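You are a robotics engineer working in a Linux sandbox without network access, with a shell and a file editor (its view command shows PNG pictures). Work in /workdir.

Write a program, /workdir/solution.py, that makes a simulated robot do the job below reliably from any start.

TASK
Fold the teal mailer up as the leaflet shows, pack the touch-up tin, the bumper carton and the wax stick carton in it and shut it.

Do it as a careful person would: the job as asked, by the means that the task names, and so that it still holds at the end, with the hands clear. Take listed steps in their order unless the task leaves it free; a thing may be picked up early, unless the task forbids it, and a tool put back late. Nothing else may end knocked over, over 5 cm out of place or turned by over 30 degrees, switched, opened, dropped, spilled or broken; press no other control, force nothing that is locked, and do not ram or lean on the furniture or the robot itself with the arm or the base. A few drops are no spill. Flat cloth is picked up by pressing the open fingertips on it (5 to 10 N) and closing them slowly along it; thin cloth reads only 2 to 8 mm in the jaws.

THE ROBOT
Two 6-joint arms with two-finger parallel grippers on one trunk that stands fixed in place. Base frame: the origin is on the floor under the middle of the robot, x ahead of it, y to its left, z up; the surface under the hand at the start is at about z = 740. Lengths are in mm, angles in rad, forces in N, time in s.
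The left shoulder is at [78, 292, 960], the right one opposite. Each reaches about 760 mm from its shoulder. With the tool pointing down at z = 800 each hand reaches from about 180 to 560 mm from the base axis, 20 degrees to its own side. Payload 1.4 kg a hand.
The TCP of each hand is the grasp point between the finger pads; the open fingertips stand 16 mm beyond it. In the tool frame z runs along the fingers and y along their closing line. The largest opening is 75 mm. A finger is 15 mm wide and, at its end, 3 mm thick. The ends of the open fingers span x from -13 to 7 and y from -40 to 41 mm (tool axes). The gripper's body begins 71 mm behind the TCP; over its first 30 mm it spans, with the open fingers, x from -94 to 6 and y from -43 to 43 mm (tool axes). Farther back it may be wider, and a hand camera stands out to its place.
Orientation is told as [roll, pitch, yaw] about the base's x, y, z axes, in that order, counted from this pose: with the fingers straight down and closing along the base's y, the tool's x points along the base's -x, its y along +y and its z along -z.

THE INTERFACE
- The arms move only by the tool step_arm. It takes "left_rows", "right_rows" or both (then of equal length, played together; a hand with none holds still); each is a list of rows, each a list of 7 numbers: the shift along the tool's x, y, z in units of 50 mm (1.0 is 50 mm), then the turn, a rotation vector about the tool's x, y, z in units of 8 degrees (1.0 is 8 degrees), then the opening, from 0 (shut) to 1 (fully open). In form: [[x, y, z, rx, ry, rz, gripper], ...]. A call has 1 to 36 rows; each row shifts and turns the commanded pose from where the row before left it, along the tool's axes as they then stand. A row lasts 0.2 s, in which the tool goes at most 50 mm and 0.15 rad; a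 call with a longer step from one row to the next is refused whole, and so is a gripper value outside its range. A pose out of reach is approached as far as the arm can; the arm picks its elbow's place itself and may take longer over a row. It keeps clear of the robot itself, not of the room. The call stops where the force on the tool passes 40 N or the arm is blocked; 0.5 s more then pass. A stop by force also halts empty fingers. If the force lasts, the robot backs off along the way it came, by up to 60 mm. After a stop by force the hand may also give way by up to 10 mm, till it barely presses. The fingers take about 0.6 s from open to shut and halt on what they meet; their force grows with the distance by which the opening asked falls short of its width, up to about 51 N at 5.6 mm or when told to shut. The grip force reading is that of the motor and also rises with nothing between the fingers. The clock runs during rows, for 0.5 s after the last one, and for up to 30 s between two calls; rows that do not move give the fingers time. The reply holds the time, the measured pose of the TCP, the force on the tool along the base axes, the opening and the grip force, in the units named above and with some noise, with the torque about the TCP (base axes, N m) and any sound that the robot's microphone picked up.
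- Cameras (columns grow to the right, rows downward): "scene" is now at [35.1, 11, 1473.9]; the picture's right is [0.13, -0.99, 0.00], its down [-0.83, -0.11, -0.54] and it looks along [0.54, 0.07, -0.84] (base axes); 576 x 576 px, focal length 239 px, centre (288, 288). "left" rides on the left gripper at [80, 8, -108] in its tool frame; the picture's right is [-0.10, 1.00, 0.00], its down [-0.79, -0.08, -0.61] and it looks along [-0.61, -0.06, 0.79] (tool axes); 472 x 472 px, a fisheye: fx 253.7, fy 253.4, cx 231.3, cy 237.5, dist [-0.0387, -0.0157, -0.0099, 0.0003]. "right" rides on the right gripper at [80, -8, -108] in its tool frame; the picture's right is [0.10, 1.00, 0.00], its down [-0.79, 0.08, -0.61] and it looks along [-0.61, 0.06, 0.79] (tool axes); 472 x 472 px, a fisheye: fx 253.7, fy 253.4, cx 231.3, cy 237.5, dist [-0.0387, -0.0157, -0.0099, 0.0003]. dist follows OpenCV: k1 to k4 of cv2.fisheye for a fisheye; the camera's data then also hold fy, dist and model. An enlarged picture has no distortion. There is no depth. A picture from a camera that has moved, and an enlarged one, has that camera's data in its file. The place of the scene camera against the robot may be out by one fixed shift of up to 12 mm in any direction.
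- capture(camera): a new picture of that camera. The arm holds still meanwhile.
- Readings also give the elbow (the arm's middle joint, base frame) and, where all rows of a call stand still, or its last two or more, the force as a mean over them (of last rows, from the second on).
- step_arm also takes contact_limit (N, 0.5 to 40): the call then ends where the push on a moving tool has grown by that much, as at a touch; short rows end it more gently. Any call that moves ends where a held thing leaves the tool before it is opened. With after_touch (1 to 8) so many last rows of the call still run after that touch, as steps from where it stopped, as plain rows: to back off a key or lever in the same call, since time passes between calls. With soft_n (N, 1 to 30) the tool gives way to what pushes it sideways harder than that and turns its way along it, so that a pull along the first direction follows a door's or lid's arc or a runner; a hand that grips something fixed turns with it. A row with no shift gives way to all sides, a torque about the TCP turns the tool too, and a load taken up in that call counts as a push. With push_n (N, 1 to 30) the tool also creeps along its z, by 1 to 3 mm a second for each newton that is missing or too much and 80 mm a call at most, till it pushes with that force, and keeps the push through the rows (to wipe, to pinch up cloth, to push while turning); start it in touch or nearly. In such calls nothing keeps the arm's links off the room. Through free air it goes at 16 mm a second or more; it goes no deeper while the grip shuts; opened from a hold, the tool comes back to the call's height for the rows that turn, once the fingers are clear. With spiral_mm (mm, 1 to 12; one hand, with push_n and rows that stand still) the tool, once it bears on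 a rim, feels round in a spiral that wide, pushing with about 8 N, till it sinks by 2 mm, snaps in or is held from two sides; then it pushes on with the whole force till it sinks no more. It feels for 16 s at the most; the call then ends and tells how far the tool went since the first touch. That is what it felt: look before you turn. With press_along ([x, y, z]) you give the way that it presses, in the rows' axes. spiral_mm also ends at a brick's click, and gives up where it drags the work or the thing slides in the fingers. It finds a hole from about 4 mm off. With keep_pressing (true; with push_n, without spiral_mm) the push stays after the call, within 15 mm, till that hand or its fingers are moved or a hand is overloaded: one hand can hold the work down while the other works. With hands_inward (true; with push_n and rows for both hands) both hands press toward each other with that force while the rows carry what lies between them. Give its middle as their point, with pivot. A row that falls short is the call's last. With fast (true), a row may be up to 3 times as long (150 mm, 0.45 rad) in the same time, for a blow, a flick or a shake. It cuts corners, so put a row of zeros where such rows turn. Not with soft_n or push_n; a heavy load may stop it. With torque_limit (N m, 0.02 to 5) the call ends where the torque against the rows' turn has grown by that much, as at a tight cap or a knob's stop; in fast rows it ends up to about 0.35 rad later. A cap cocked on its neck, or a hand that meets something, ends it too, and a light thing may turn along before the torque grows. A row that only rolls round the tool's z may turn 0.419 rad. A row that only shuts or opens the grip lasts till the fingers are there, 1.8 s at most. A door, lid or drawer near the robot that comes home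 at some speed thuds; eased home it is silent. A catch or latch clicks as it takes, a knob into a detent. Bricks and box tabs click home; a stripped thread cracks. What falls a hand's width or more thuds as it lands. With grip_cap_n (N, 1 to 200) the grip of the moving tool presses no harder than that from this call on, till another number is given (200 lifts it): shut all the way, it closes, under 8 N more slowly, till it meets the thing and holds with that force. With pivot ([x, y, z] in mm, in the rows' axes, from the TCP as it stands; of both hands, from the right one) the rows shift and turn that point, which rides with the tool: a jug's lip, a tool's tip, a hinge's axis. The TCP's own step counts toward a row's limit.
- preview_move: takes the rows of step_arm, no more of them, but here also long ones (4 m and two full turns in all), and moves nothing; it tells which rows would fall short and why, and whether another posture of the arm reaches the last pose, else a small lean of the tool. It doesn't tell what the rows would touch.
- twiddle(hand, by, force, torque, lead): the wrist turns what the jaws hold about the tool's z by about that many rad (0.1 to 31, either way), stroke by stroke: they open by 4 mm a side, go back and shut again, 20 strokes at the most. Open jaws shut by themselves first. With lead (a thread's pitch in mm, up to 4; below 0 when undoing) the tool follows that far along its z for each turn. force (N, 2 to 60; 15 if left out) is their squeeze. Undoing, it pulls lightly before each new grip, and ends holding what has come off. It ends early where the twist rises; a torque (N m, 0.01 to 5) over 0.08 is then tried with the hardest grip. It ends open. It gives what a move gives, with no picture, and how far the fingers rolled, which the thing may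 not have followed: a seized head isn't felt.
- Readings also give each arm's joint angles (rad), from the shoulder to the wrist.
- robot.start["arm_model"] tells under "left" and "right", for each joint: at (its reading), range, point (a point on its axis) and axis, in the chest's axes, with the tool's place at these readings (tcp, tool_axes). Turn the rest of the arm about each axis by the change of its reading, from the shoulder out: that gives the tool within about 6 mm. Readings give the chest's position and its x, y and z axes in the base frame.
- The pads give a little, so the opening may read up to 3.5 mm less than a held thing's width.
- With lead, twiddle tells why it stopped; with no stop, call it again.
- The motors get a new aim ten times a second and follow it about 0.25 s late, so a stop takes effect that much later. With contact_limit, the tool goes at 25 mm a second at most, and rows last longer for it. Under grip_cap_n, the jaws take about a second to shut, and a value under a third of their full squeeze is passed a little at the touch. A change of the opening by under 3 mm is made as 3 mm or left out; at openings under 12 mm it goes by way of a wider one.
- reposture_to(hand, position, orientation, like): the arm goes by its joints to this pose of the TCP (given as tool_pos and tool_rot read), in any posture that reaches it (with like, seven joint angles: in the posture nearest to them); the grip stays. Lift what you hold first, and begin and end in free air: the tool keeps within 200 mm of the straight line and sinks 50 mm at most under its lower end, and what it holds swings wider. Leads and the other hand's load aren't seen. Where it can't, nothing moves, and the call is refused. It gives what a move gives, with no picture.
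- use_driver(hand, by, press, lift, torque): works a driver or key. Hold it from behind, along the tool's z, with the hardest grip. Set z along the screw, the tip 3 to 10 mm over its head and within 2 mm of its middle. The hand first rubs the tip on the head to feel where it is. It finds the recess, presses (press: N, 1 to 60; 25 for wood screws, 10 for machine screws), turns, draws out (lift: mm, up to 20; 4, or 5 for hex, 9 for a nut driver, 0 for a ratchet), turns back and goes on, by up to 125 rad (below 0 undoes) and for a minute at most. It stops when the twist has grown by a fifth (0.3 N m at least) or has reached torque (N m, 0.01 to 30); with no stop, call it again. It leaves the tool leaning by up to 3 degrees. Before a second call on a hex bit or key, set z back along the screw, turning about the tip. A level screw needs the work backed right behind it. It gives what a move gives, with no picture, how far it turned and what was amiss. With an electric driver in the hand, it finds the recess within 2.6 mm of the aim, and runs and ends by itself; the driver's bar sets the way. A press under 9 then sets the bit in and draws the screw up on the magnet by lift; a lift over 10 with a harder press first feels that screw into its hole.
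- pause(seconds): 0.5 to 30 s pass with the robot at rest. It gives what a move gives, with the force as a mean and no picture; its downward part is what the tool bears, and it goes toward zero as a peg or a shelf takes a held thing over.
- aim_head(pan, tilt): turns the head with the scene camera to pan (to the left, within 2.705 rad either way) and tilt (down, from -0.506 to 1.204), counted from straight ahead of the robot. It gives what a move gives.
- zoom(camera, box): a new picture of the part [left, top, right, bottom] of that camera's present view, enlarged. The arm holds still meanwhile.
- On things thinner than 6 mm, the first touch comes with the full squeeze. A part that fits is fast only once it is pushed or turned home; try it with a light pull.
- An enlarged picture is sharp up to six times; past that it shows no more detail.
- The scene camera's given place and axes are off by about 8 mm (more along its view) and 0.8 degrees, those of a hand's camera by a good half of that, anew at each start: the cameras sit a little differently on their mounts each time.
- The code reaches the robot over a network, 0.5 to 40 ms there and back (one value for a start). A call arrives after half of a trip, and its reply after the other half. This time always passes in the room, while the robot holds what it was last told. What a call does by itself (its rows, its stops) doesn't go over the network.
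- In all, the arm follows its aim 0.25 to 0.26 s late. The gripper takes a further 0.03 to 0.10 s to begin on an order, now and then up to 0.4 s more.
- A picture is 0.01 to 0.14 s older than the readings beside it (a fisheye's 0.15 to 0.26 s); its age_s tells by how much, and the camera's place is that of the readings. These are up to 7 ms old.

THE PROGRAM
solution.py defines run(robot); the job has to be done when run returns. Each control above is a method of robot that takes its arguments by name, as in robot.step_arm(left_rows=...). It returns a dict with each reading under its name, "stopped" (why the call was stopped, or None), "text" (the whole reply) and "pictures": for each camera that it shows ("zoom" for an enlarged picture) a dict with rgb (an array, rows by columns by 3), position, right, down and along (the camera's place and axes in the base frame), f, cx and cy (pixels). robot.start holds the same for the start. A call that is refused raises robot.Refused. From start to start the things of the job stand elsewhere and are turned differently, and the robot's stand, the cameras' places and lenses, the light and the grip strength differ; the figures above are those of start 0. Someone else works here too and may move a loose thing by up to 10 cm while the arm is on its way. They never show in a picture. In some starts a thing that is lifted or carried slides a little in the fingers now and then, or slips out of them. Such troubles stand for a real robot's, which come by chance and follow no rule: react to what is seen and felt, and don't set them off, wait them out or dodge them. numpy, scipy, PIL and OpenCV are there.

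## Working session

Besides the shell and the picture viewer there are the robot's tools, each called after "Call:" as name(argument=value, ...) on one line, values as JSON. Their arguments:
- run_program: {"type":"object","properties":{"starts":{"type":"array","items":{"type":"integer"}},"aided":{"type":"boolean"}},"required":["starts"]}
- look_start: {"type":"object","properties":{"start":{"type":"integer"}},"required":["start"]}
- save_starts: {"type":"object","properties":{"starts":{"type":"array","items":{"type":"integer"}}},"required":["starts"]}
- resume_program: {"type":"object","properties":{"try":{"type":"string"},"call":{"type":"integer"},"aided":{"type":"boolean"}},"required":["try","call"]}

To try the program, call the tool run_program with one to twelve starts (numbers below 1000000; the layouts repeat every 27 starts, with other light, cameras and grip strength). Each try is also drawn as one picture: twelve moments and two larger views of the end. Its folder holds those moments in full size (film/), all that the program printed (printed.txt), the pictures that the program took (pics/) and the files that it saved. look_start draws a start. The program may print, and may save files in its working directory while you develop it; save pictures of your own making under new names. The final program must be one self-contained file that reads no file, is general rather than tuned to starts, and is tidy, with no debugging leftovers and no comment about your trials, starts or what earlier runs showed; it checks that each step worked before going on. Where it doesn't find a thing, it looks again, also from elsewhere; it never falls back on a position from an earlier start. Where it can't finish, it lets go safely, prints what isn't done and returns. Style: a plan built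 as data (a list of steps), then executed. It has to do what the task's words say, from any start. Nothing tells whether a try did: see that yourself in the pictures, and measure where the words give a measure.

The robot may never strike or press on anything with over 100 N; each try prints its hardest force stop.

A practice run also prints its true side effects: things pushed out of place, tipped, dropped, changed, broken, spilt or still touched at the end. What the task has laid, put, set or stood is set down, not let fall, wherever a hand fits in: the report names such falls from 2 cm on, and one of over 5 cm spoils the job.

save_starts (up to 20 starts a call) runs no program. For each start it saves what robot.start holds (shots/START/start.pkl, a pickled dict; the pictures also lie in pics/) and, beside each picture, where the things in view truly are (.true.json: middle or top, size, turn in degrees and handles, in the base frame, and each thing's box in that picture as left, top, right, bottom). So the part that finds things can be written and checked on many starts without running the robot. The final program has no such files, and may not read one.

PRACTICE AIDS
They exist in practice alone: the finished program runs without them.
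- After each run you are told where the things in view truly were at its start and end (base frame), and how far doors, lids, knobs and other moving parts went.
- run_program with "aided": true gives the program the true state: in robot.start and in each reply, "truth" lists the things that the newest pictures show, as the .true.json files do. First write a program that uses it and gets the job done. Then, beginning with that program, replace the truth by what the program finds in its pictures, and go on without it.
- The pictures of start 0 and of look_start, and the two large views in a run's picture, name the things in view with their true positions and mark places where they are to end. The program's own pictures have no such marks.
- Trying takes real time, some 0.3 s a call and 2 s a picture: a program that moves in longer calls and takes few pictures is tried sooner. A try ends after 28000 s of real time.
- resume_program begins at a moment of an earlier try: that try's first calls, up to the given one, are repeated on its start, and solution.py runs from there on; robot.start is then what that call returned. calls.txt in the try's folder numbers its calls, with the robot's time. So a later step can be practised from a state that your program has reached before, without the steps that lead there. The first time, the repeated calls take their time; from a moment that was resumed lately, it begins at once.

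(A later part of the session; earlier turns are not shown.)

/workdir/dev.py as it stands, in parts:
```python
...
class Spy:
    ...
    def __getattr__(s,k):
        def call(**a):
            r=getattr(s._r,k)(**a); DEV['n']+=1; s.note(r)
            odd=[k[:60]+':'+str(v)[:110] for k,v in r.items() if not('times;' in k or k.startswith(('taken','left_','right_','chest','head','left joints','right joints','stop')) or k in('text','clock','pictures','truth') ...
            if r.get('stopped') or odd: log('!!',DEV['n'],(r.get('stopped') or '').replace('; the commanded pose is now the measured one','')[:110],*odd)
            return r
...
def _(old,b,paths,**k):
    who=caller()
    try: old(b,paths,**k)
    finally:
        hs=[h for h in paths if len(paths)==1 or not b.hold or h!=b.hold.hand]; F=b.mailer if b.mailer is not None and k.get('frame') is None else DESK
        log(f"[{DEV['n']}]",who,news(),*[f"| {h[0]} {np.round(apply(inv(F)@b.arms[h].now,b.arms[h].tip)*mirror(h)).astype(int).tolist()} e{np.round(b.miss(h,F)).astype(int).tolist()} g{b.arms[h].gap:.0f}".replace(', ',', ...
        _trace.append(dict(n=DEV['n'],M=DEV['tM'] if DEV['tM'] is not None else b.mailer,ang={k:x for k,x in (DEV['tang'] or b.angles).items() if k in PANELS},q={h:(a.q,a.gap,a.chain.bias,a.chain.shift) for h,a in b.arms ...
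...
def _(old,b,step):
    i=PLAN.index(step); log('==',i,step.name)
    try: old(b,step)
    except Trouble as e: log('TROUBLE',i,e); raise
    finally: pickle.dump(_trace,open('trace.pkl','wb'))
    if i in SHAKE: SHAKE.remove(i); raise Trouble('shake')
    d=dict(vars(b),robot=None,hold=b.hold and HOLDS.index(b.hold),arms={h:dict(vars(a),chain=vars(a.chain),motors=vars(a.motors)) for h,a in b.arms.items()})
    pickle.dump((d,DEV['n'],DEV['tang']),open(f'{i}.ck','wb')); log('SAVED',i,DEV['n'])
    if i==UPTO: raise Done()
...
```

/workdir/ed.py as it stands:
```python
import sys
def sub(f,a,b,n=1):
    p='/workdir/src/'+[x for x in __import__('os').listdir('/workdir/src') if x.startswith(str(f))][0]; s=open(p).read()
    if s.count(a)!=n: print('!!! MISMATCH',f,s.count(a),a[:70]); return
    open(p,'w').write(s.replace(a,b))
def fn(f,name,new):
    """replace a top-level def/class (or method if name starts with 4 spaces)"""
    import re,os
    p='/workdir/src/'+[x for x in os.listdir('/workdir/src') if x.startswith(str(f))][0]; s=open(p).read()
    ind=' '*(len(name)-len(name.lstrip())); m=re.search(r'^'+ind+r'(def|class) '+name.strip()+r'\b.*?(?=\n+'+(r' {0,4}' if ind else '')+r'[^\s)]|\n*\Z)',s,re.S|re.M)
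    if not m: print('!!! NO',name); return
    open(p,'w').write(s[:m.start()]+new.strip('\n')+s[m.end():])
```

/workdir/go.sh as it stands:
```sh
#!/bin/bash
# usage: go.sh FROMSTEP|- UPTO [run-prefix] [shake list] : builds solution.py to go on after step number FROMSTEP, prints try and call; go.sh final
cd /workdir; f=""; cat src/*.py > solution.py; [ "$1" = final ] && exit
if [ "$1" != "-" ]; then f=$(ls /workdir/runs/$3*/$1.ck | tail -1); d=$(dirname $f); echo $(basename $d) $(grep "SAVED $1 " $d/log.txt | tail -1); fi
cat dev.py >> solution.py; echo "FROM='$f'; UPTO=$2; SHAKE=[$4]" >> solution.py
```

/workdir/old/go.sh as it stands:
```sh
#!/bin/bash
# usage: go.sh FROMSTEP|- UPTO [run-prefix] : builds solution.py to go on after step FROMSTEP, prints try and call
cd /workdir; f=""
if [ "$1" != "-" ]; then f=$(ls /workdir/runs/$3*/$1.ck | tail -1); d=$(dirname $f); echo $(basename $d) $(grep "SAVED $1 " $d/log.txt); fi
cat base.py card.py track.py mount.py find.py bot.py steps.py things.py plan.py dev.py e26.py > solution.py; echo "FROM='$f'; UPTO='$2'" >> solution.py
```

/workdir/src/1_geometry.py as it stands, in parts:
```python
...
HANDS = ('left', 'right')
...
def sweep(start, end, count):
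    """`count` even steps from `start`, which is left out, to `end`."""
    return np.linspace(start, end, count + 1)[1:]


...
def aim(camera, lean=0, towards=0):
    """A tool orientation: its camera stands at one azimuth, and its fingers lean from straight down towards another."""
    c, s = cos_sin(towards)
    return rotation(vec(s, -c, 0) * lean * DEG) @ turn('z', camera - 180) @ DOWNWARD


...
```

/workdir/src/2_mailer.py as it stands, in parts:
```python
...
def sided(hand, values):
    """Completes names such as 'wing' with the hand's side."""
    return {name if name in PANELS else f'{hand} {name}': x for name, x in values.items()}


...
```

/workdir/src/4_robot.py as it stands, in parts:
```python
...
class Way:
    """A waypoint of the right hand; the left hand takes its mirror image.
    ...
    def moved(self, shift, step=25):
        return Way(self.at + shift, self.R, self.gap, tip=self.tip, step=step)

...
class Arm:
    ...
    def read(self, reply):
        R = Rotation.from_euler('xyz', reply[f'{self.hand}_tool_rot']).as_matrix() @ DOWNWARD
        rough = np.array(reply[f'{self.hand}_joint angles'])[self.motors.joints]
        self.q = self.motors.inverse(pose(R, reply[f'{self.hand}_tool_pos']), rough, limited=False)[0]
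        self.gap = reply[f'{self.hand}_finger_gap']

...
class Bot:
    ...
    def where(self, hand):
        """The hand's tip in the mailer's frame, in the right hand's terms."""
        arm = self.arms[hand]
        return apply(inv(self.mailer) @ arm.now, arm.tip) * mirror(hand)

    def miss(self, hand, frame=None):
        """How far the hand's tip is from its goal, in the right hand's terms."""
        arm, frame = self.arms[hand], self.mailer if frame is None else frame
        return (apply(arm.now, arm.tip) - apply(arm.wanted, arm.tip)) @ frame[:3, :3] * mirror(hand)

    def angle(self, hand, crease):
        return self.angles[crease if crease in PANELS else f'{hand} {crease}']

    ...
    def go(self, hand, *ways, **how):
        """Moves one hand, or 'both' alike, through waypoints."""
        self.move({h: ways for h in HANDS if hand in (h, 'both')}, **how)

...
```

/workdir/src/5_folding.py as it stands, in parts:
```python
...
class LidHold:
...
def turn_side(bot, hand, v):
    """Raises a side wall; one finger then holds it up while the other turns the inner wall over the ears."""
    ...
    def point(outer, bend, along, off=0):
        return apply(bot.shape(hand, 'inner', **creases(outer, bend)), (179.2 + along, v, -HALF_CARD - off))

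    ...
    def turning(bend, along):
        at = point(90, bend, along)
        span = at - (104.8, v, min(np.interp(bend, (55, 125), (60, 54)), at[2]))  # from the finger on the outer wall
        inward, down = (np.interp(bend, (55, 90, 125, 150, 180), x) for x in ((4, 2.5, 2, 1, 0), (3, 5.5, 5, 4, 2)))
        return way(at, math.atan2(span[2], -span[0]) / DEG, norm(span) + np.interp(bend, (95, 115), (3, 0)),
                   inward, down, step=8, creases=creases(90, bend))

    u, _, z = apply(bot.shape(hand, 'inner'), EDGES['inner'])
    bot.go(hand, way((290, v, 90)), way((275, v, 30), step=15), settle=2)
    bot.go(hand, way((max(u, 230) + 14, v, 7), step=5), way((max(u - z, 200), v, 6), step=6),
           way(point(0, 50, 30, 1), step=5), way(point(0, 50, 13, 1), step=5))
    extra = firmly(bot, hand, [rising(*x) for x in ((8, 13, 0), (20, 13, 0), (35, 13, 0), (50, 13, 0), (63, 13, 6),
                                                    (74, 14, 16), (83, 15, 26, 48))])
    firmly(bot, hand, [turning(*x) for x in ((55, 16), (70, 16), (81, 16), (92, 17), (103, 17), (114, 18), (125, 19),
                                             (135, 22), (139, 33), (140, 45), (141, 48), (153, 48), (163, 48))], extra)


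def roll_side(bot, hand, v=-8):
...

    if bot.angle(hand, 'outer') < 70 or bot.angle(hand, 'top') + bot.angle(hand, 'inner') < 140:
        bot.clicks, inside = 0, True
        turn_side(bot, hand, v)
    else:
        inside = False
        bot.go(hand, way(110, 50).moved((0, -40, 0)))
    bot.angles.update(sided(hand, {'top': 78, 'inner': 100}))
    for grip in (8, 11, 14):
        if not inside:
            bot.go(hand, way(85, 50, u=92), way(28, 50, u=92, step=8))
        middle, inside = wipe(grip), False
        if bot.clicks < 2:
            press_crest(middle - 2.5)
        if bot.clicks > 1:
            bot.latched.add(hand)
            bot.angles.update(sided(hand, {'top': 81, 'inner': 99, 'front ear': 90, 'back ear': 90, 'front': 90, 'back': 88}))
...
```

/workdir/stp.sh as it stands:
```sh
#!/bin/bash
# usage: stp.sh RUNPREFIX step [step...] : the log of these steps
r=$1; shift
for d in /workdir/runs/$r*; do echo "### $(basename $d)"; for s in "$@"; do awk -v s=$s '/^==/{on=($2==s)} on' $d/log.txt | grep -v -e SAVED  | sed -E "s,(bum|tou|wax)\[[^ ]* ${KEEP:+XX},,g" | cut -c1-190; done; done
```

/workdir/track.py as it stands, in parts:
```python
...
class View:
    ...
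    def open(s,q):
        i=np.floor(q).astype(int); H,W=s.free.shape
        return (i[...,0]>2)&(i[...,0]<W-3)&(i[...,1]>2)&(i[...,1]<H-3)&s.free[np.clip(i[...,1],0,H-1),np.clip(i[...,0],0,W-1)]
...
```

```bash
cd /workdir && sed -n 22,100p runs/096*/log.txt | cut -c1-140
```

```text
[326] turn_side:29 li=91 | l [76,-8,27] e[2,0,-1] g29
[327] turn_side:29 li=98 lt=67 | l [83,-7,24] e[2,1,-1] g22
[328] wipe:1 li=112 | l [101,-8,28] e[1,0,-2] g8
[329] wipe:2 li=110 lt=66 | l [99,-8,27] e[-1,0,-3] g14
[330] wipe:3 li=114 | l [100,-8,27] e[0,0,-3] g9
[331] push_home:2  | l [101,-8,26] e[1,0,0] g9
[332] push_home:2 lt=67 | l [101,-9,24] e[1,-1,2] g9
[333] push_home:2 li=112 lt=68 | l [102,-10,16] e[2,-2,-3] g9
[334] push_home:2  | l [102,-11,10] e[2,-3,-8] g9
[335] push_home:5 m[391,-3]-91 | l [101,-10,14] e[1,-2,-6] g9
[336] wipe:7 li=109 lt=64 | l [101,-10,14] e[1,-2,-6] g24
[337] wipe:8 lbe=86 li=67 lo=51 lt=39 | l [95,-6,97] e[-4,2,7] g24
[340] press_crest:4 back=84 li=73 lo=50 lt=41 | l [97,-7,79] e[0,1,2] g0
[341] press_crest:5 lbe=87 li=76 lt=42 | l [97,-8,73] e[0,0,1] g0
[342] push_home:2 lbe=93 lo=52 | l [94,-9,72] e[-3,-1,1] g0
[343] push_home:2 lbe=99 lo=54 | l [92,-9,71] e[-6,-1,0] g0
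[344] push_home:2 lbe=101 | l [91,-9,70] e[-6,-1,-1] g0
[345] push_home:2 back=84 li=77 lt=41 | l [92,-11,68] e[-5,-3,-3] g0
[346] push_home:5  | l [90,-8,73] e[-7,0,1] g0
[347] press_crest:7 lbe=85 li=67 lo=51 lt=39 | l [91,-8,98] e[-6,0,6] g0
[348] roll_side:41 back=89 lbe=91 lfe=91 li=103 lo=17 lt=58 | l [106,-8,31] e[14,0,3] g50
[349] wipe:1 lt=55 | l [101,-6,32] e[1,2,2] g2
[350] wipe:2 lbe=86 li=102 lo=11 lt=54 | l [99,-6,33] e[-1,2,3] g14
[351] wipe:3 lbe=92 li=93 lo=18 lt=49 | l [100,-6,33] e[0,2,3] g2
[352] push_home:2 back=87 | l [100,-6,31] e[0,2,5] g2
[353] push_home:2 front=92 | l [100,-6,30] e[0,2,8] g2
[354] push_home:2  | l [100,-7,28] e[0,1,9] g2
[355] push_home:2  | l [102,-10,24] e[2,-2,6] g2
[356] push_home:5  | l [99,-5,31] e[-1,3,11] g2
[357] wipe:7 lbe=81 li=92 lo=8 | l [99,-5,32] e[-1,3,12] g24
[358] wipe:8 li=67 lo=22 lt=39 | l [99,-7,98] e[0,1,8] g24
[361] press_crest:4 back=83 | l [97,-6,78] e[-1,2,1] g0
[362] press_crest:5  | l [105,-21,57] e[7,-13,-15] g0
[363] push_home:2  | l [110,-28,48] e[12,-20,-23] g0
[364] push_home:2  | l [113,-35,40] e[16,-27,-31] g0
[365] push_home:2 li=66 lo=21 lt=38 | l [117,-41,33] e[19,-33,-38] g0
[366] push_home:2 li=65 lo=19 | l [121,-48,24] e[23,-40,-47] g0
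[367] push_home:5 back=82 lo=22 lt=37 | l [105,-20,58] e[7,-12,-14] g0
[368] press_crest:7  | l [96,-3,100] e[-2,5,8] g0
[369] roll_side:41 li=63 lo=16 | l [93,-8,30] e[1,0,2] g50
[370] wipe:1 lo=22 lt=36 | l [100,-8,30] e[0,0,0] g2
[371] wipe:2  | l [100,-8,29] e[0,0,-1] g14
[372] wipe:3  | l [100,-8,29] e[0,0,-1] g2
[373] push_home:2  | l [101,-9,28] e[1,-1,2] g2
[374] push_home:2  | l [101,-9,27] e[1,-1,5] g2
[375] push_home:2  | l [101,-9,26] e[1,-1,7] g3
[376] push_home:2  | l [101,-10,19] e[1,-2,1] g3
[377] push_home:5  | l [100,-6,22] e[0,2,2] g2
[378] wipe:7 li=61 lo=21 | l [102,-10,21] e[2,-2,1] g24
[379] wipe:8 lt=35 | l [98,-7,96] e[-1,1,6] g24
[382] press_crest:4  | l [98,-7,77] e[0,1,0] g0
[383] press_crest:5  | l [105,-19,59] e[8,-11,-13] g0
[384] push_home:2  | l [109,-26,49] e[12,-18,-22] g0
[385] push_home:2  | l [112,-31,40] e[14,-23,-31] g0
[386] push_home:2  | l [116,-39,32] e[19,-31,-39] g0
[387] push_home:2  | l [121,-48,24] e[24,-40,-47] g0
[388] push_home:5  | l [106,-21,58] e[9,-13,-14] g0
[389] press_crest:7  | l [97,-5,100] e[0,3,8] g0
[390] roll_side:49  | l [100,-50,101] e[1,-2,1] g24
TROUBLE 16 it does not look right
RECOVER
[391] withdraw:8  | l [105,296,201] e[0,1,5] g24
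[392] withdraw:8 front=90 m[387,-6]-92 | r [88,372,113] e[-1,2,4] g0
[393] let_go:14 lfe=90 | l [431,208,213] e[1,-2,3] g24
[394] let_go:14 lo=23 | r [431,210,208] e[1,0,-2] g0
[395] survey:2  | l [432,209,214] e[2,-1,4] g24 | r [431,210,208] e[1,0,-2] g0
[398] locate_mailer:9  | l [201,328,183] e[-1,0,3] g75 | r [196,329,181] e[-1,0,1] g75
[400] see l locate_mailer:15 108 0.5  [3.5 6.2 0. ] lfe:86/90 lo:91/23 lt:78/35 li:100/60
[400] see r locate_mailer:15 219 0.9  [-0.3 -4.8  1.7] lfe:86/90 lo:92/23 lt:78/35 li:100/60 rfe:88/91 rbe:88/91
rescan lfe:86>86/90 lo:92>20/23 lt:78>78/35 li:100>10/60
[402] see l locate_mailer:15 186 0.83  [ 0.9 -0.2  0.4] lfe:81/90 lo:19/23 lt:73/35 li:24/60 rfe:88/91
[402] see r locate_mailer:15 213 0.93  [-0.2 -0.7  0.9] lfe:81/90 lo:16/23 lt:73/35 li:24/60 rfe:86/91 rbe:88/91
[402] find bum (array([ 523. , -371.1]), 170) [511, -373, 750]170
[402] find tin (array([505.7, 490. ]), -1) [506, 486, 751]120
[402] find wax (array([ 592. , -273.3]), -176) [581, -278, 749]-178
recovered lfe:81/90 lo:16/23 lt:73/35 li:24/60 rfe:86/91
== 16 roll the left side wall and latch it
[403] change_hold:6  | l [235,-29,192] e[5,1,2] g75 | r [234,-29,188] e[4,1,-2] g75
[404] take:1  | r [92,-24,106] e[0,-2,1] g0
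```

```bash
cd /workdir && for r in runs/095* runs/094_start{2,3,4,6,7} runs/093_start{0,1,2}; do echo "# $r"; for s in l r; do grep -oE " ${s}(i|t|o)=-?[0-9]+|heard" $r/log.txt | tr -d '\n' | sed -E "s/ ${s}/ /g; s/=//g" | cut -c1-260; echo; done; done; sed -n 1,24p runs/096*/log.txt | cut -c1-110
```

```text
# runs/095_start1
 o2 o0 i2 o-4 t2 i0 o-0 t-0 i10 t10 i29 t16 i42 o7 t17 i20 o0 t4 i32 o5 t11 i30 o11 i26 o23 t10 o37 o52 o66 t9 o76 o87 i39 o90 t21 i41 t30 t48 t58 i43 t65 i53 t68 t80 i52 t89 i49 o89 t97 i55 o90 t99 i75 o89 t88 i112 t68 i107 t69 i111 i110 i101 t80heard i99hear

 o1 o2 o0heard i8 t8 i18 t15 i39 t13 i17 t-1 i32 o6 t8 i30 o12 i24 o23 t5 o38 i22 o52 o66 t4 o77 o90 i34 t22 i37 t29 i39 t40 t53 t86 i36 t93 i39 t99 i45 i50 i46 i47 i58 i66 t95 i110 t70 i109 t72 i108 i102 t78heard i100 t80 i99 t80

# runs/095_start7
 o2 o0 o3 o-0 i2 o-3 t2 o-0 t-0 i1 i11 t11 i30 t15 i53 i27 t3 i37 o5 t7 i35 o10 i33 o23 o37 o52 o63 o75 o85 i47 o90 t14 i53 t20 t30 i55 t44 t49 i57 t60 i64 t66 i75 i74 o89 t72 i72 o88 t76 i81 o89 i92 t74 i112 o90 t68 i108 i110 t70 i109 t71 i104 t76 t75 i105 t7

 o2 o0heard i10 t10 i29 t15 i42 o9 i20 o0 t3 i31 o6 t9 o11 i26 o24 o39 t8 i25 o53 o65 o76 o87 i39 o90 t21 i40 t28 t38 t51 i41 t66 i38 t82 i36 o89 t97 i46 i51 t98 i47 i55 o90 t99 i64 t97 i109 t71 i100 t79heard t80 i99 t80

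# runs/094_start2
 o2 o0 o-3 t2 i1 o-0 t-0 i10 t9 i20 t15 i42 t13 i19 t-1 i34 o7 t8 i25 o56 t4 i40 o90 t17 i43 t53 i47 o89 t98 i75 t90heard i99 t80

 o2 o0heard

# runs/094_start3
 o2 o0 i2 o-4 t2 i1 o-0 t-0 i10 t10 i25 t15 i44 o6 i21 o0 t3 i32 o7 t9 i26 o55 t7 i39 o90 t16 i42 t53 i46 t95 i48 o89 t97 i74 t90heard i99 t80

 o2 o0heard i7 t7 i15 t15 i30 i12 t-1 i28 t10 i31 o9 t12 i14 o0 t0

# runs/094_start4
 o2 o0 i2 o-3 t1 i1 o-0 t-0 i10 t10 i28 t15 i52 i24 t2 i35 o6 t7 i30 o53 i44 o90 t15 i50 t48 i75 t70 i70 o88 t79 i76 o89 t88heard i100 t79heard

 o2 o0heard i8 t8 i15 t15 i32 i14 t-1 i29 o7 t9 i20 o53 t4 i29 o90 t24 i32 t63 i41 t100 i48 i72 t91heard i98 t82

# runs/094_start6
 o2 o0 o-3 t2 o-0 t-0 i9 t9 i20 t15 i42 t12 i19 t-1 i35 o7 t8 i25 o54 t4 i41 o90 t17 i42 t59 i46 o89 t98 i48 i76 t89heard i99 t81heard t81

 o2 o0heard i8 t8 i18 t15 i36 i15 t2 i26 o7 t10 i21 o51 t8 i29 o90 t22 i33 t57 i40 t99 i48 i70 t93heard i99 t80 t80

# runs/094_start7
 o2 o0 i2 o-4 t2 i1 o-1 t-0 i10 t10 i29 t15 i51 i26 t3 i37 o6 t8 i33 o52 i44 o90 t14 i56 t40 i76 t67 o88 t72 i92 o90 t74heard i100 t79heard t79

 o2 o0heard i9 t9 i18 t15 i36 t13 i16 t-1 i33 o5 t10 i21 o54 t4 i33 o90 t24 i35 t59 i47 t98 i66 t96heard i99 t80 t80

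# runs/093_start0
 o2 o0 i2 o-3 t1 i0 o-0 t-0 i9 t9 i22 t15 i38 i16 t2 i28 o8 t9 i22 o53 t7 i32 o90 t21 i36 t53 i41 t99 i46 i86 t80heard i98heard t81

 o1 o0heard i7 o1 t8 i23 o-0 t15 i47 i23 t3 i32 o5 t8 i29 o51 i40 o90 t16 i46 t54 i42 t98 i50 o89 i77 t88heard i99 t80 t80

# runs/093_start1
 o2 o0 i2 o-4 t2 i1 o-0 t-0 i10 t10 i29 t16 i40 o8 i18 o-0 t4 i29 o7 t11 i24 o53 t9 i36 o90 t22 i38 t59 i47 t98 o89 t97 i77 t88heard i99 t80heard

 o1 o0heard i9 t8 i17 t15 i35 i15 t-1 i30 o7 t8 i21 o53 t4 i30 o90 t23 i34 t64 i41 t99 i48 i63heard i97 t82

# runs/093_start2
 o2 o0 i10 t10 i27 t16 i43 o7 i20 o0 t3 i31 o7 t10 i24 o55 t8 i39 o90 t18 i43 t52 i92 o89 t46 i104 t39 i115 t36

 o2 o0

== 16 roll the left side wall and latch it
[306] turn_side:24 back=89 bum[511,-373,750]170 front=92 lbe=85 lfe=90 li=27 lt=3 lid=-1 m[393,-4]-92 rbe=91 r
[307] turn_side:25 li=37 lo=5 lt=7 | l [192,-9,12] e[3,-1,1] g0
[308] turn_side:27 li=35 lo=10 | l [189,-8,24] e[0,0,3] g0
[309] turn_side:27 li=33 lo=23 | l [182,-8,42] e[-1,0,4] g0
[310] turn_side:27 lo=36 | l [171,-9,60] e[0,-1,2] g0
[311] turn_side:27 lo=51 | l [153,-13,73] e[0,-5,0] g0
[312] turn_side:27 lbe=87 lo=63 | l [137,-8,83] e[1,0,0] g5
[313] turn_side:27 lbe=88 lo=74 | l [121,-10,87] e[1,-2,-1] g16
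[314] turn_side:27 lbe=89 lo=85 | l [103,-10,91] e[0,-2,1] g26
[315] turn_side:29 li=46 lo=90 lt=14 | l [90,-10,86] e[1,-2,-1] g35
[316] turn_side:29 lbe=90 li=52 lt=17 | l [86,-7,85] e[0,1,2] g35
[317] turn_side:29 li=58 lt=25 | l [84,-7,81] e[0,1,1] g35
[318] turn_side:29 li=62 lt=36 | l [82,-7,76] e[1,1,0] g35
[319] turn_side:29 li=64 lt=41 | l [80,-7,73] e[-1,1,2] g31
[320] turn_side:29 front=91 li=68 lt=51 | l [79,-7,68] e[0,1,1] g28
[321] turn_side:29 li=71 lt=58 | l [79,-8,63] e[-1,0,1] g26
[322] turn_side:29 li=76 lt=65 | l [78,-8,55] e[-2,0,-1] g25
[323] turn_side:29 li=82 lo=88 lt=66 | l [74,-10,42] e[1,-2,-4] g31
[324] turn_side:29 lfe=90 | l [66,-11,33] e[-1,-3,-4] g38
[325] turn_side:29 lo=90 | l [65,-10,31] e[0,-2,-3] g38
[326] turn_side:29 li=91 | l [76,-8,27] e[2,0,-1] g29
[327] turn_side:29 li=98 lt=67 | l [83,-7,24] e[2,1,-1] g22
[328] wipe:1 li=112 | l [101,-8,28] e[1,0,-2] g8
```

```bash
cd /workdir && python3 - <<'E'
from ed import *
fn(5,'roll_side','''
def roll_side(bot, hand, v=-12):
    """Rolls a side wall over the ears, pinches its two layers and wipes down them until both tabs have clicked."""
    def way(z, gap, down=0, u=100, **more):
        return Way((u, v, z), aim(270, 28, 90), gap, (0, 0, -down), **more)

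    if bot.angle(hand, 'outer') > 80 and bot.angle(hand, 'top') + bot.angle(hand, 'inner') > 150:
        bot.go(hand, way(110, 50).moved((0, -40, 0)), way(75, 50, u=92), way(28, 50, u=92, step=8))
    else:
        bot.clicks = 0
        turn_side(bot, hand, -8)
    bot.go(hand, way(28, 20, u=98, step=3), way(30, 0), settle=5, grip_cap_n=200)
    for grip in (10, 20, 30, 40):
        bot.go(hand, way(30, 14, step=3), settle=3, grip_cap_n=200)
        bot.go(hand, way(30, 0), settle=8, grip_cap_n=grip)
        for z, down in zip((27, 24, 21, 19, 18), sweep(0, min(1.1 * grip + 6, 32), 5)):
            bot.go(hand, way(z, 0, down, step=2), settle=4)
            if bot.clicks > 1 or bot.where(hand)[2] < 17:
                break
        z = bot.where(hand)[2]
        bot.go(hand, *[way(z, 0, down * t) for t in (.75, .5, .25, 0)], settle=2)
        bot.go(hand, way(z, 16), settle=3)
        if bot.clicks > 1:
            bot.latched.add(hand)
            bot.angles.update(sided(hand, {'top': 81, 'inner': 99, 'front ear': 90, 'back ear': 90, 'front': 90, 'back': 88}))
            break
    bot.go(hand, way(28, 24, u=99), settle=2, grip_cap_n=200)
    bot.go(hand, way(100, 24, u=99).moved((0, -40, 0)), settle=2)
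''')
E
sed -i "s/    if i in SHAKE: SHAKE/    if i in SHAKE: SHAKE/; s/except Trouble as e: log('TROUBLE',i,e); raise/except Trouble as e:\n        log('TROUBLE',i,e)\n        if UPTO<99: raise Done()\n        raise/" dev.py; ./go.sh 15 16 095_start7
```

```text
095_start7 SAVED 15 305
```

Call:
resume_program(try="095_start7", call=305, aided=true)

```text
start 7: the program ran to its end; ended at 633 s after 47 calls; force stops 0; side effects: kit box is still touched; kit box left side is still touched; kit box left inner is still touched; picture: runs/098_start7/film.png
truly, at the start (base frame, mm): teal mailer middle [358.0, 160.0, 741.0], turned -87.0 degrees; touch-up tin middle [506.0, 486.0, 751.0], turned 120.0 degrees; teal mailer inside top [362.0, 161.0, 743.0], turned -87.0 degrees; bumper carton middle [511.0, -163.0, 750.0], turned -87.0 degrees; wax stick carton middle [586.0, -21.0, 749.0], turned -147.0 degrees; teal mailer left front ear middle [261.0, 280.0, 741.0], turned to -0.0 degrees (shut 90.0, open 0.0); teal mailer left outer wall middle [350.0, 298.0, 741.0], turned to -0.0 degrees (shut 90.0, open 0.0); teal mailer left wall top middle [348.0, 336.0, 741.0], turned to 0.0 degrees (shut 90.0, open 0.0); teal mailer left inner wall middle [345.0, 373.0, 741.0], turned to 0.0 degrees (shut 90.0, open 0.0); teal mailer front wall middle [268.0, 155.0, 741.0], turned to 0.0 degrees (shut 90.0, open 0.0); teal mailer left back ear middle [440.0, 291.0, 741.0], turned to 0.0 degrees (shut 90.0, open 0.0); teal mailer back wall middle [449.0, 166.0, 741.0], turned to -0.0 degrees (shut 90.0, open 0.0); teal mailer left lid wing middle [531.0, 289.0, 741.0], turned to 0.0 degrees (shut 90.0, open 0.0); teal mailer right front ear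 middle [276.0, 30.0, 741.0], turned to -0.0 degrees (shut 90.0, open 0.0); teal mailer right outer wall middle [366.0, 23.0, 741.0], turned to -0.0 degrees (shut 90.0, open 0.0); teal mailer lid middle [538.0, 171.0, 741.0], turned to -0.0 degrees (shut 90.0, open 0.0)
truly, at the end (base frame, mm): teal mailer middle [393.0, -4.0, 741.0], turned -92.0 degrees; teal mailer inside top [397.0, -4.0, 743.0], turned -92.0 degrees; teal mailer left inner wall middle [397.0, 93.0, 780.0], turned to 119.5 degrees (shut 90.0, open 0.0); teal mailer left front ear middle [366.0, 97.0, 774.0], turned to 89.9 degrees (shut 90.0, open 0.0); teal mailer left outer wall middle [397.0, 99.0, 776.0], turned to 90.4 degrees (shut 90.0, open 0.0); teal mailer left wall top middle [397.0, 96.0, 812.0], turned to 60.1 degrees (shut 90.0, open 0.0); teal mailer right front ear middle [358.0, -102.0, 774.0], turned to 91.5 degrees (shut 90.0, open 0.0); teal mailer left back ear middle [429.0, 95.0, 775.0], turned to 89.9 degrees (shut 90.0, open 0.0); teal mailer right back ear middle [421.0, -104.0, 775.0], turned to 91.3 degrees (shut 90.0, open 0.0); teal mailer front wall middle [337.0, -2.0, 776.0], turned to 91.2 degrees (shut 90.0, open 0.0); teal mailer right outer wall middle [387.0, -142.0, 742.0], turned to 0.1 degrees (shut 90.0, open 0.0); teal mailer back wall middle [450.0, -6.0, 776.0], turned to 88.7 degrees (shut 90.0, open 0.0); teal mailer left lid wing middle [458.0, 111.0, 865.0], turned to 0.2 degrees (shut 90.0, open 0.0); teal mailer right wall top middle [386.0, -179.0, 742.0], turned to -0.1 degrees (shut 90.0, open 0.0); teal mailer right lid wing middle [441.0, -122.0, 866.0], turned to 16.7 degrees (shut 90.0, open 0.0); teal mailer lid middle [453.0, -6.0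, 865.0], turned to -1.3 degrees (shut 90.0, open 0.0)
truly, parts that move: teal mailer left front ear turns from 90 (shut) to 0 (open) degrees: -0 at the start, -0 to 90.5 on the way, 89.9 at the end; teal mailer left outer wall turns from 90 (shut) to 0 (open) degrees: -0 at the start, -0 to 90.4 on the way, 90.4 at the end; teal mailer left wall top turns from 90 (shut) to 0 (open) degrees: 0 at the start, 0 to 64.1 on the way, 60.1 at the end; teal mailer left inner wall turns from 90 (shut) to 0 (open) degrees: 0 at the start, 0 to 121.8 on the way, 119.5 at the end; teal mailer front wall turns from 90 (shut) to 0 (open) degrees: 0 at the start, 0 to 92.4 on the way, 91.2 at the end; teal mailer left back ear turns from 90 (shut) to 0 (open) degrees: 0 at the start, 0 to 90.1 on the way, 89.9 at the end; teal mailer back wall turns from 90 (shut) to 0 (open) degrees: -0 at the start, -0 to 89.1 on the way, 88.7 at the end; teal mailer left lid wing turns from 90 (shut) to 0 (open) degrees: 0 at the start, 0 to 0.2 on the way, 0.2 at the end
```

```bash
cd /workdir && ./stp.sh 098 16 | tail -n +12 | cut -c1-110
```

```text
[315] turn_side:29 lbe=90 li=48 lo=90 lt=15 | l [89,-11,86] e[0,-3,-1] g35
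[316] turn_side:29 li=55 lt=18 | l [85,-7,84] e[0,1,1] g35
[317] turn_side:29 li=61 lt=23 | l [84,-7,80] e[0,1,1] g35
[318] turn_side:29 li=65 lt=33 | l [82,-7,76] e[1,1,0] g35
[319] turn_side:29 li=67 lt=39 | l [80,-7,73] e[-1,1,2] g31
[320] turn_side:29 front=91 li=73 lt=46 | l [79,-7,68] e[-1,1,1] g28
[321] turn_side:29 li=78 lt=52 | l [80,-8,63] e[0,0,2] g25
[322] turn_side:29 lt=64 | l [78,-7,55] e[-2,1,-1] g25
[323] turn_side:29 li=82 | l [72,-9,43] e[-1,-1,-4] g31
[324] turn_side:29 lfe=89 li=85 lo=88 | l [67,-11,32] e[1,-3,-4] g39
[325] turn_side:29 li=86 | l [66,-11,30] e[1,-3,-4] g39
[326] turn_side:29 li=96 lo=90 lt=62 | l [75,-8,26] e[2,0,-2] g30
[327] turn_side:29 li=102 | l [83,-7,24] e[2,1,-1] g24
[328] roll_side:10 li=117 | l [100,-9,28] e[0,3,-2] g8
[329] roll_side:12 li=114 lt=58 | l [98,-10,31] e[-2,2,1] g14
[330] roll_side:13 li=120 lt=60 m[392,-4]-92 | l [100,-10,31] e[0,2,1] g8
[331] roll_side:15  | l [101,-11,30] e[1,1,3] g8
[332] roll_side:15 m[393,-4]-92 | l [101,-11,29] e[1,1,5] g8
[333] roll_side:15  | l [101,-11,29] e[1,1,8] g8
[334] roll_side:15  | l [101,-12,28] e[1,0,9] g8
[335] roll_side:15  | l [103,-15,23] e[3,-3,5] g8
[336] roll_side:19  | l [100,-10,31] e[0,2,7] g8
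[337] roll_side:20 li=116 lt=58 | l [100,-10,31] e[0,2,7] g16
[338] roll_side:12 lt=57 | l [98,-9,32] e[-2,3,2] g14
[339] roll_side:13 li=120 lt=59 | l [100,-10,32] e[0,2,2] g9
[340] roll_side:15  | l [101,-11,30] e[1,1,3] g9
[341] roll_side:15 li=119 lt=61 | l [100,-12,29] e[0,0,5] g9
[342] roll_side:15  | l [102,-12,26] e[2,0,5] g9
[343] roll_side:15 li=118 lt=62 | l [104,-17,17] e[4,-5,-2] g9
[344] roll_side:19  | l [101,-9,23] e[1,3,7] g9
[345] roll_side:20 li=117 lt=58 | l [99,-9,18] e[-1,3,2] g16
[346] roll_side:12 li=120 lt=54 | l [99,-10,31] e[-1,2,1] g13
[347] roll_side:13 li=122 lt=58 | l [101,-10,30] e[1,2,0] g8
[348] roll_side:15  | l [101,-11,29] e[1,1,2] g8
[349] roll_side:15 li=121 lt=59 | l [100,-12,27] e[0,0,3] g8
[350] roll_side:15  | l [103,-16,23] e[3,-4,2] g8
[351] roll_side:15 lt=60 | l [104,-18,21] e[4,-6,2] g8
!! 352  left hand out of reach, approached as far as the arm can:row 1 (row 1: the arm would meet the robot's 
[352] roll_side:15 li=120 | l [104,-19,20] e[0,0,0] g8
TROUBLE 16 a hand was held up
```

```bash
cd /workdir && python3 - <<'E'
from ed import *
sub(5,"((4, 2.5, 2, 1, 0), (3, 5.5, 5, 4, 2))","((6.5, 4.5, 2.5, 1, 0), (4, 7, 6.5, 4, 2))")
sub(5,"np.interp(bend, (95, 115), (3, 0))","np.interp(bend, (115, 137), (4, 0))")
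sub(5,"way(point(0, 50, 13, 1), step=5))","way(point(0, 50, 11, 1), step=5))")
sub(5,"""((8, 13, 0), (20, 13, 0), (35, 13, 0), (50, 13, 0), (63, 13, 6),
                                                    (74, 14, 16), (83, 15, 26, 48))""","""((8, 11, 0), (20, 10, 0), (35, 10, 0), (50, 10, 0), (63, 10, 6),
                                                    (74, 10, 16), (83, 10, 26, 48))""")
sub(5,"((55, 16), (70, 16), (81, 16), (92, 17), (103, 17), (114, 18), (125, 19),","((55, 11), (70, 11), (81, 12), (92, 13), (103, 14), (114, 15), (125, 17),")
sub(5,"for grip in (10, 20, 30, 40):","for grip in (8, 11, 14):")
sub(5,"zip((27, 24, 21, 19, 18), sweep(0, min(1.1 * grip + 6, 32), 5)):","((26, 5), (22, 10), (19, 14), (18, 17)):")
E
./go.sh 15 16 095_start7
```

```text
095_start7 SAVED 15 305
```

Call:
resume_program(try="095_start7", call=305, aided=true)

```text
start 7: the program ran to its end; ended at 593 s after 24 calls; force stops 1, the hardest at 40 N; side effects: kit box is still touched; kit box left side is still touched; kit box left inner is still touched; picture: runs/099_start7/film.png
truly, at the start (base frame, mm): teal mailer middle [358.0, 160.0, 741.0], turned -87.0 degrees; touch-up tin middle [506.0, 486.0, 751.0], turned 120.0 degrees; teal mailer inside top [362.0, 161.0, 743.0], turned -87.0 degrees; bumper carton middle [511.0, -163.0, 750.0], turned -87.0 degrees; wax stick carton middle [586.0, -21.0, 749.0], turned -147.0 degrees; teal mailer left front ear middle [261.0, 280.0, 741.0], turned to -0.0 degrees (shut 90.0, open 0.0); teal mailer left outer wall middle [350.0, 298.0, 741.0], turned to -0.0 degrees (shut 90.0, open 0.0); teal mailer left wall top middle [348.0, 336.0, 741.0], turned to 0.0 degrees (shut 90.0, open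 0.0); teal mailer left inner wall middle [345.0, 373.0, 741.0], turned to 0.0 degrees (shut 90.0, open 0.0); teal mailer front wall middle [268.0, 155.0, 741.0], turned to 0.0 degrees (shut 90.0, open 0.0); teal mailer left back ear middle [440.0, 291.0, 741.0], turned to 0.0 degrees (shut 90.0, open 0.0); teal mailer back wall middle [449.0, 166.0, 741.0], turned to -0.0 degrees (shut 90.0, open 0.0); teal mailer left lid wing middle [531.0, 289.0, 741.0], turned to 0.0 degrees (shut 90.0, open 0.0); teal mailer right front ear middle [276.0, 30.0, 741.0], turned to -0.0 degrees (shut 90.0, open 0.0); teal mailer right outer wall middle [366.0, 23.0, 741.0], turned to -0.0 degrees (shut 90.0, open 0.0); teal mailer lid middle [538.0, 171.0, 741.0], turned to -0.0 degrees (shut 90.0, open 0.0)
truly, at the end (base frame, mm): teal mailer middle [393.0, -4.0, 742.0], turned -92.0 degrees; teal mailer left inner wall middle [396.0, 93.0, 779.0], turned to 110.1 degrees (shut 90.0, open 0.0); teal mailer left outer wall middle [396.0, 99.0, 776.0], turned to 90.0 degrees (shut 90.0, open 0.0); teal mailer left front ear middle [366.0, 97.0, 774.0], turned to 89.6 degrees (shut 90.0, open 0.0); teal mailer left wall top middle [396.0, 96.0, 812.0], turned to 69.9 degrees (shut 90.0, open 0.0); teal mailer right front ear middle [359.0, -102.0, 774.0], turned to 91.6 degrees (shut 90.0, open 0.0); teal mailer left back ear middle [430.0, 95.0, 776.0], turned to 89.6 degrees (shut 90.0, open 0.0); teal mailer right back ear middle [423.0, -104.0, 776.0], turned to 91.3 degrees (shut 90.0, open 0.0); teal mailer front wall middle [337.0, -2.0, 776.0], turned to 91.0 degrees (shut 90.0, open 0.0); teal mailer right outer wall middle [388.0, -142.0, 742.0], turned to 0.1 degrees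 (shut 90.0, open 0.0); teal mailer back wall middle [451.0, -6.0, 776.0], turned to 86.8 degrees (shut 90.0, open 0.0); teal mailer left lid wing middle [461.0, 111.0, 865.0], turned to 0.2 degrees (shut 90.0, open 0.0); teal mailer right wall top middle [387.0, -180.0, 742.0], turned to -0.2 degrees (shut 90.0, open 0.0); teal mailer right lid wing middle [446.0, -122.0, 866.0], turned to 16.7 degrees (shut 90.0, open 0.0); teal mailer lid middle [457.0, -6.0, 865.0], turned to -0.3 degrees (shut 90.0, open 0.0); teal mailer right inner wall middle [386.0, -217.0, 742.0], turned to 0.1 degrees (shut 90.0, open 0.0)
truly, parts that move: teal mailer left front ear turns from 90 (shut) to 0 (open) degrees: -0 at the start, -0 to 90.5 on the way, 89.6 at the end; teal mailer left outer wall turns from 90 (shut) to 0 (open) degrees: -0 at the start, -0 to 90.4 on the way, 90 at the end; teal mailer left wall top turns from 90 (shut) to 0 (open) degrees: 0 at the start, 0 to 98.2 on the way, 69.9 at the end; teal mailer left inner wall turns from 90 (shut) to 0 (open) degrees: 0 at the start, 0 to 110.1 on the way, 110.1 at the end; teal mailer front wall turns from 90 (shut) to 0 (open) degrees: 0 at the start, 0 to 92.4 on the way, 91 at the end; teal mailer left back ear turns from 90 (shut) to 0 (open) degrees: 0 at the start, 0 to 90.1 on the way, 89.6 at the end; teal mailer back wall turns from 90 (shut) to 0 (open) degrees: -0 at the start, -0 to 89.1 on the way, 86.8 at the end; teal mailer left lid wing turns from 90 (shut) to 0 (open) degrees: 0 at the start, 0 to 0.2 on the way, 0.2 at the end
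```

```bash
cd /workdir && ./stp.sh 099 16 | tail -n +4 | head -34 | cut -c1-110
```

```text
[307] turn_side:25 li=37 lo=5 lt=7 | l [190,-10,11] e[3,-2,1] g0
[308] turn_side:27 li=34 lo=11 | l [188,-7,23] e[0,1,4] g0
[309] turn_side:27 li=33 lo=22 | l [182,-8,39] e[0,0,3] g0
[310] turn_side:27 lo=36 | l [170,-9,56] e[0,-1,2] g0
[311] turn_side:27 lo=53 | l [152,-13,69] e[-2,-5,-1] g0
[312] turn_side:27 lbe=87 li=32 lo=64 | l [138,-9,79] e[1,-1,0] g5
[313] turn_side:27 lbe=88 lo=75 | l [122,-10,84] e[1,-2,0] g16
[314] turn_side:27 li=34 lo=84 | l [106,-8,89] e[0,0,3] g26
[315] turn_side:29 lbe=90 li=46 lo=90 lt=22 | l [94,-10,82] e[0,-2,-2] g29
[316] turn_side:29 li=49 | l [89,-6,83] e[-1,2,2] g29
[317] turn_side:29 li=51 lt=35 | l [87,-6,78] e[-1,2,-1] g33
[318] turn_side:29 lt=43 | l [85,-6,76] e[0,2,0] g33
[319] turn_side:29 lt=51 | l [83,-7,73] e[0,1,1] g33
[320] turn_side:29 front=91 lt=63 | l [80,-8,68] e[-3,0,0] g30
[321] turn_side:29 lo=87 lt=80 | l [82,-10,60] e[1,-2,-3] g27
[322] turn_side:29 lfe=90 li=54 lo=89 lt=92 | l [80,-12,51] e[0,-4,-5] g24
[323] turn_side:29 li=49 lo=90 lt=95 | l [72,-13,43] e[-1,-5,-4] g31
[324] turn_side:29 lo=89 | l [66,-10,34] e[0,-2,-3] g38
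[325] turn_side:29 lt=96 | l [65,-8,32] e[0,0,-2] g38
[326] turn_side:29 li=54 lo=90 lt=98 | l [74,-5,29] e[1,3,1] g32
!! 327 stopped in row 1 (left hand): the held thing left the tool
[328] turn_side:29 li=72 lt=92 | l [82,-4,26] e[1,4,1] g24
!! 329 stopped in row 5 (right hand): the force on the tool passed its limit at 40 N (the readings are from af
[329] roll_side:10 back=87 li=110 lt=70 | l [100,-5,28] e[0,0,0] g9
TROUBLE 16 a hand was held up
```

```bash
cd /workdir && ls runs/099*; tail -4 runs/099*/calls.txt | cut -c1-400; grep -n "329 stopped" runs/099*/log.txt; python3 - <<'E'
s=open('dev.py').read()
s=s.replace("""e{np.round(b.miss(h,F)).astype(int).tolist()} g{b.arms[h].gap:.0f}".replace(', ',',') for h in hs])""","""e{np.round(b.miss(h,F)).astype(int).tolist()} g{b.arms[h].gap:.0f}".replace(', ',',') for h in hs],*[f"F{h[0]}{f:.0f}" for h in HANDS if (f:=norm(DEV['r'].get(h+'_wrist_force',0)))>29])""")
s=s.replace("'')[:110],*odd)","'')[:230].replace('the force on the tool passed its limit at 40 N','FORCE'),*odd)")
open('dev.py','w').write(s)
E
```

```text
calls.txt
film
film.png
log.txt
printed.txt
solution.py
trace.pkl
326 589.1 s step_arm
327 590.8 s step_arm
328 591.7 s step_arm
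329 593.2 s step_arm
25:!! 329 stopped in row 5 (right hand): the force on the tool passed its limit at 40 N (the readings are from after the
```

```bash
cd /workdir && sed -i "s/\[:230\].replace/[:500].replace/; s/>29\])/>DEV.get('fmin',29)])/" dev.py && ./go.sh 15 16 095_start7 && echo "DEV['fmin']=12" >> solution.py
```

```text
095_start7 SAVED 15 305
```

Call:
resume_program(try="095_start7", call=305, aided=true)

```text
start 7: the program ran to its end; ended at 607 s after 32 calls; force stops 0; side effects: kit box is still touched; picture: runs/100_start7/film.png
truly, at the start (base frame, mm): teal mailer middle [358.0, 160.0, 741.0], turned -87.0 degrees; touch-up tin middle [506.0, 486.0, 751.0], turned 120.0 degrees; teal mailer inside top [362.0, 161.0, 743.0], turned -87.0 degrees; bumper carton middle [511.0, -163.0, 750.0], turned -87.0 degrees; wax stick carton middle [586.0, -21.0, 749.0], turned -147.0 degrees; teal mailer left front ear middle [261.0, 280.0, 741.0], turned to -0.0 degrees (shut 90.0, open 0.0); teal mailer left outer wall middle [350.0, 298.0, 741.0], turned to -0.0 degrees (shut 90.0, open 0.0); teal mailer left wall top middle [348.0, 336.0, 741.0], turned to 0.0 degrees (shut 90.0, open 0.0); teal mailer left inner wall middle [345.0, 373.0, 741.0], turned to 0.0 degrees (shut 90.0, open 0.0); teal mailer front wall middle [268.0, 155.0, 741.0], turned to 0.0 degrees (shut 90.0, open 0.0); teal mailer left back ear middle [440.0, 291.0, 741.0], turned to 0.0 degrees (shut 90.0, open 0.0); teal mailer back wall middle [449.0, 166.0, 741.0], turned to -0.0 degrees (shut 90.0, open 0.0); teal mailer left lid wing middle [531.0, 289.0, 741.0], turned to 0.0 degrees (shut 90.0, open 0.0); teal mailer right front ear middle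 [276.0, 30.0, 741.0], turned to -0.0 degrees (shut 90.0, open 0.0); teal mailer right outer wall middle [366.0, 23.0, 741.0], turned to -0.0 degrees (shut 90.0, open 0.0); teal mailer lid middle [538.0, 171.0, 741.0], turned to -0.0 degrees (shut 90.0, open 0.0)
truly, at the end (base frame, mm): teal mailer middle [392.0, -4.0, 741.0], turned -92.0 degrees; teal mailer inside top [396.0, -4.0, 743.0], turned -92.0 degrees; teal mailer right front ear middle [358.0, -102.0, 774.0], turned to 91.5 degrees (shut 90.0, open 0.0); teal mailer right back ear middle [421.0, -104.0, 775.0], turned to 91.3 degrees (shut 90.0, open 0.0); teal mailer left wall top middle [396.0, 96.0, 811.0], turned to 80.2 degrees (shut 90.0, open 0.0); teal mailer front wall middle [336.0, -2.0, 776.0], turned to 91.1 degrees (shut 90.0, open 0.0); teal mailer right outer wall middle [388.0, -142.0, 742.0], turned to 0.1 degrees (shut 90.0, open 0.0); teal mailer left front ear middle [365.0, 97.0, 774.0], turned to 89.5 degrees (shut 90.0, open 0.0); teal mailer left inner wall middle [396.0, 92.0, 778.0], turned to 99.1 degrees (shut 90.0, open 0.0); teal mailer left outer wall middle [396.0, 99.0, 776.0], turned to 89.7 degrees (shut 90.0, open 0.0); teal mailer back wall middle [450.0, -6.0, 776.0], turned to 88.2 degrees (shut 90.0, open 0.0); teal mailer right wall top middle [386.0, -180.0, 742.0], turned to -0.1 degrees (shut 90.0, open 0.0); teal mailer left back ear middle [428.0, 95.0, 775.0], turned to 89.5 degrees (shut 90.0, open 0.0); teal mailer left lid wing middle [457.0, 111.0, 865.0], turned to 0.2 degrees (shut 90.0, open 0.0); teal mailer right lid wing middle [442.0, -122.0, 866.0], turned to 16.7 degrees (shut 90.0, open 0.0); teal mailer lid middle [453.0, -6.0, 865.0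], turned to -0.7 degrees (shut 90.0, open 0.0)
truly, parts that move: teal mailer left front ear turns from 90 (shut) to 0 (open) degrees: -0 at the start, -0 to 90.5 on the way, 89.5 at the end; teal mailer left outer wall turns from 90 (shut) to 0 (open) degrees: -0 at the start, -0 to 90.4 on the way, 89.7 at the end; teal mailer left wall top turns from 90 (shut) to 0 (open) degrees: 0 at the start, 0 to 98.8 on the way, 80.2 at the end; teal mailer left inner wall turns from 90 (shut) to 0 (open) degrees: 0 at the start, 0 to 108 on the way, 99.1 at the end; teal mailer front wall turns from 90 (shut) to 0 (open) degrees: 0 at the start, 0 to 92.4 on the way, 91.1 at the end; teal mailer left back ear turns from 90 (shut) to 0 (open) degrees: 0 at the start, 0 to 90.4 on the way, 89.5 at the end; teal mailer back wall turns from 90 (shut) to 0 (open) degrees: -0 at the start, -0 to 89.1 on the way, 88.2 at the end; teal mailer left lid wing turns from 90 (shut) to 0 (open) degrees: 0 at the start, 0 to 0.2 on the way, 0.2 at the end
```

```bash
cd /workdir && tail -n +3 runs/100*/log.txt | head -40 | cut -c1-510
```

```text
[307] turn_side:25 li=37 lo=5 lt=8 | l [191,-9,11] e[3,-1,1] g0 Fr23
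[308] turn_side:27 li=34 lo=11 | l [187,-7,23] e[0,1,4] g0 Fr24
[309] turn_side:27 li=32 lo=22 | l [181,-8,39] e[0,0,3] g0 Fr23
[310] turn_side:27 lo=36 | l [170,-9,56] e[0,-1,1] g0 Fr23
[311] turn_side:27 lo=53 | l [152,-14,69] e[-2,-6,-1] g0 Fr23
[312] turn_side:27 lbe=87 lo=64 | l [138,-8,79] e[1,0,0] g5 Fr23
[313] turn_side:27 lbe=88 lo=75 | l [123,-9,85] e[1,-1,0] g16 Fr23
[314] turn_side:27 lo=84 | l [106,-8,89] e[0,0,3] g26 Fr23
[315] turn_side:29 lbe=90 li=47 lo=90 lt=21 | l [94,-9,82] e[0,-1,-2] g29 Fr24
[316] turn_side:29 li=50 | l [89,-6,84] e[-1,2,3] g30 Fr22
[317] turn_side:29 li=52 lt=34 | l [86,-6,79] e[-1,2,0] g33 Fr23
[318] turn_side:29 lt=43 | l [85,-6,76] e[0,2,0] g33 Fr23
[319] turn_side:29 lt=53 | l [83,-7,72] e[0,1,0] g33 Fr23
[320] turn_side:29 front=91 lt=62 | l [79,-8,68] e[-3,0,1] g30 Fr24
[321] turn_side:29 lbe=89 lo=87 lt=81 | l [82,-11,60] e[0,-3,-3] g27 Fr24
[322] turn_side:29 lfe=90 lo=89 lt=93 | l [80,-12,51] e[0,-4,-5] g27 Fr23
[323] turn_side:29 li=48 lt=97 | l [73,-12,43] e[-1,-4,-3] g31 Fr23
[324] turn_side:29  | l [66,-9,34] e[0,-1,-2] g39 Fr24
[325] turn_side:29  | l [65,-8,32] e[0,0,-2] g39 Fr25
[326] turn_side:29 li=57 lo=90 lt=99 | l [75,-6,29] e[2,2,1] g29 Fr25
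!! 327 stopped in row 1 (left hand): the held thing left the tool
!! 328 stopped in row 1 (left hand): the held thing left the tool
[329] turn_side:29 li=71 lo=89 lt=92 | l [82,-4,26] e[1,4,1] g24 Fr23
[330] roll_side:10 back=88 li=108 lt=72 m[392,-4]-92 | l [100,-5,28] e[0,7,-2] g9 Fr24
[331] roll_side:12 li=101 lt=78 | l [102,-10,30] e[2,2,0] g14 Fr25
[332] roll_side:13 lt=79 | l [101,-10,30] e[1,2,0] g9 Fr25
!! 333  heard:click, click
[333] roll_side:15 li=100 | l [101,-11,28] e[1,1,2] g9 Fl12 Fr24
[334] roll_side:19  | l [100,-11,30] e[0,1,2] g9 Fr26
[335] roll_side:20 li=99 | l [102,-12,30] e[2,0,1] g16 Fr25
[336] roll_side:25  | l [100,-13,29] e[1,-1,1] g24 Fr24
[337] roll_side:26  | l [98,-53,100] e[-1,-1,0] g24 Fr24
SAVED 16 337
```

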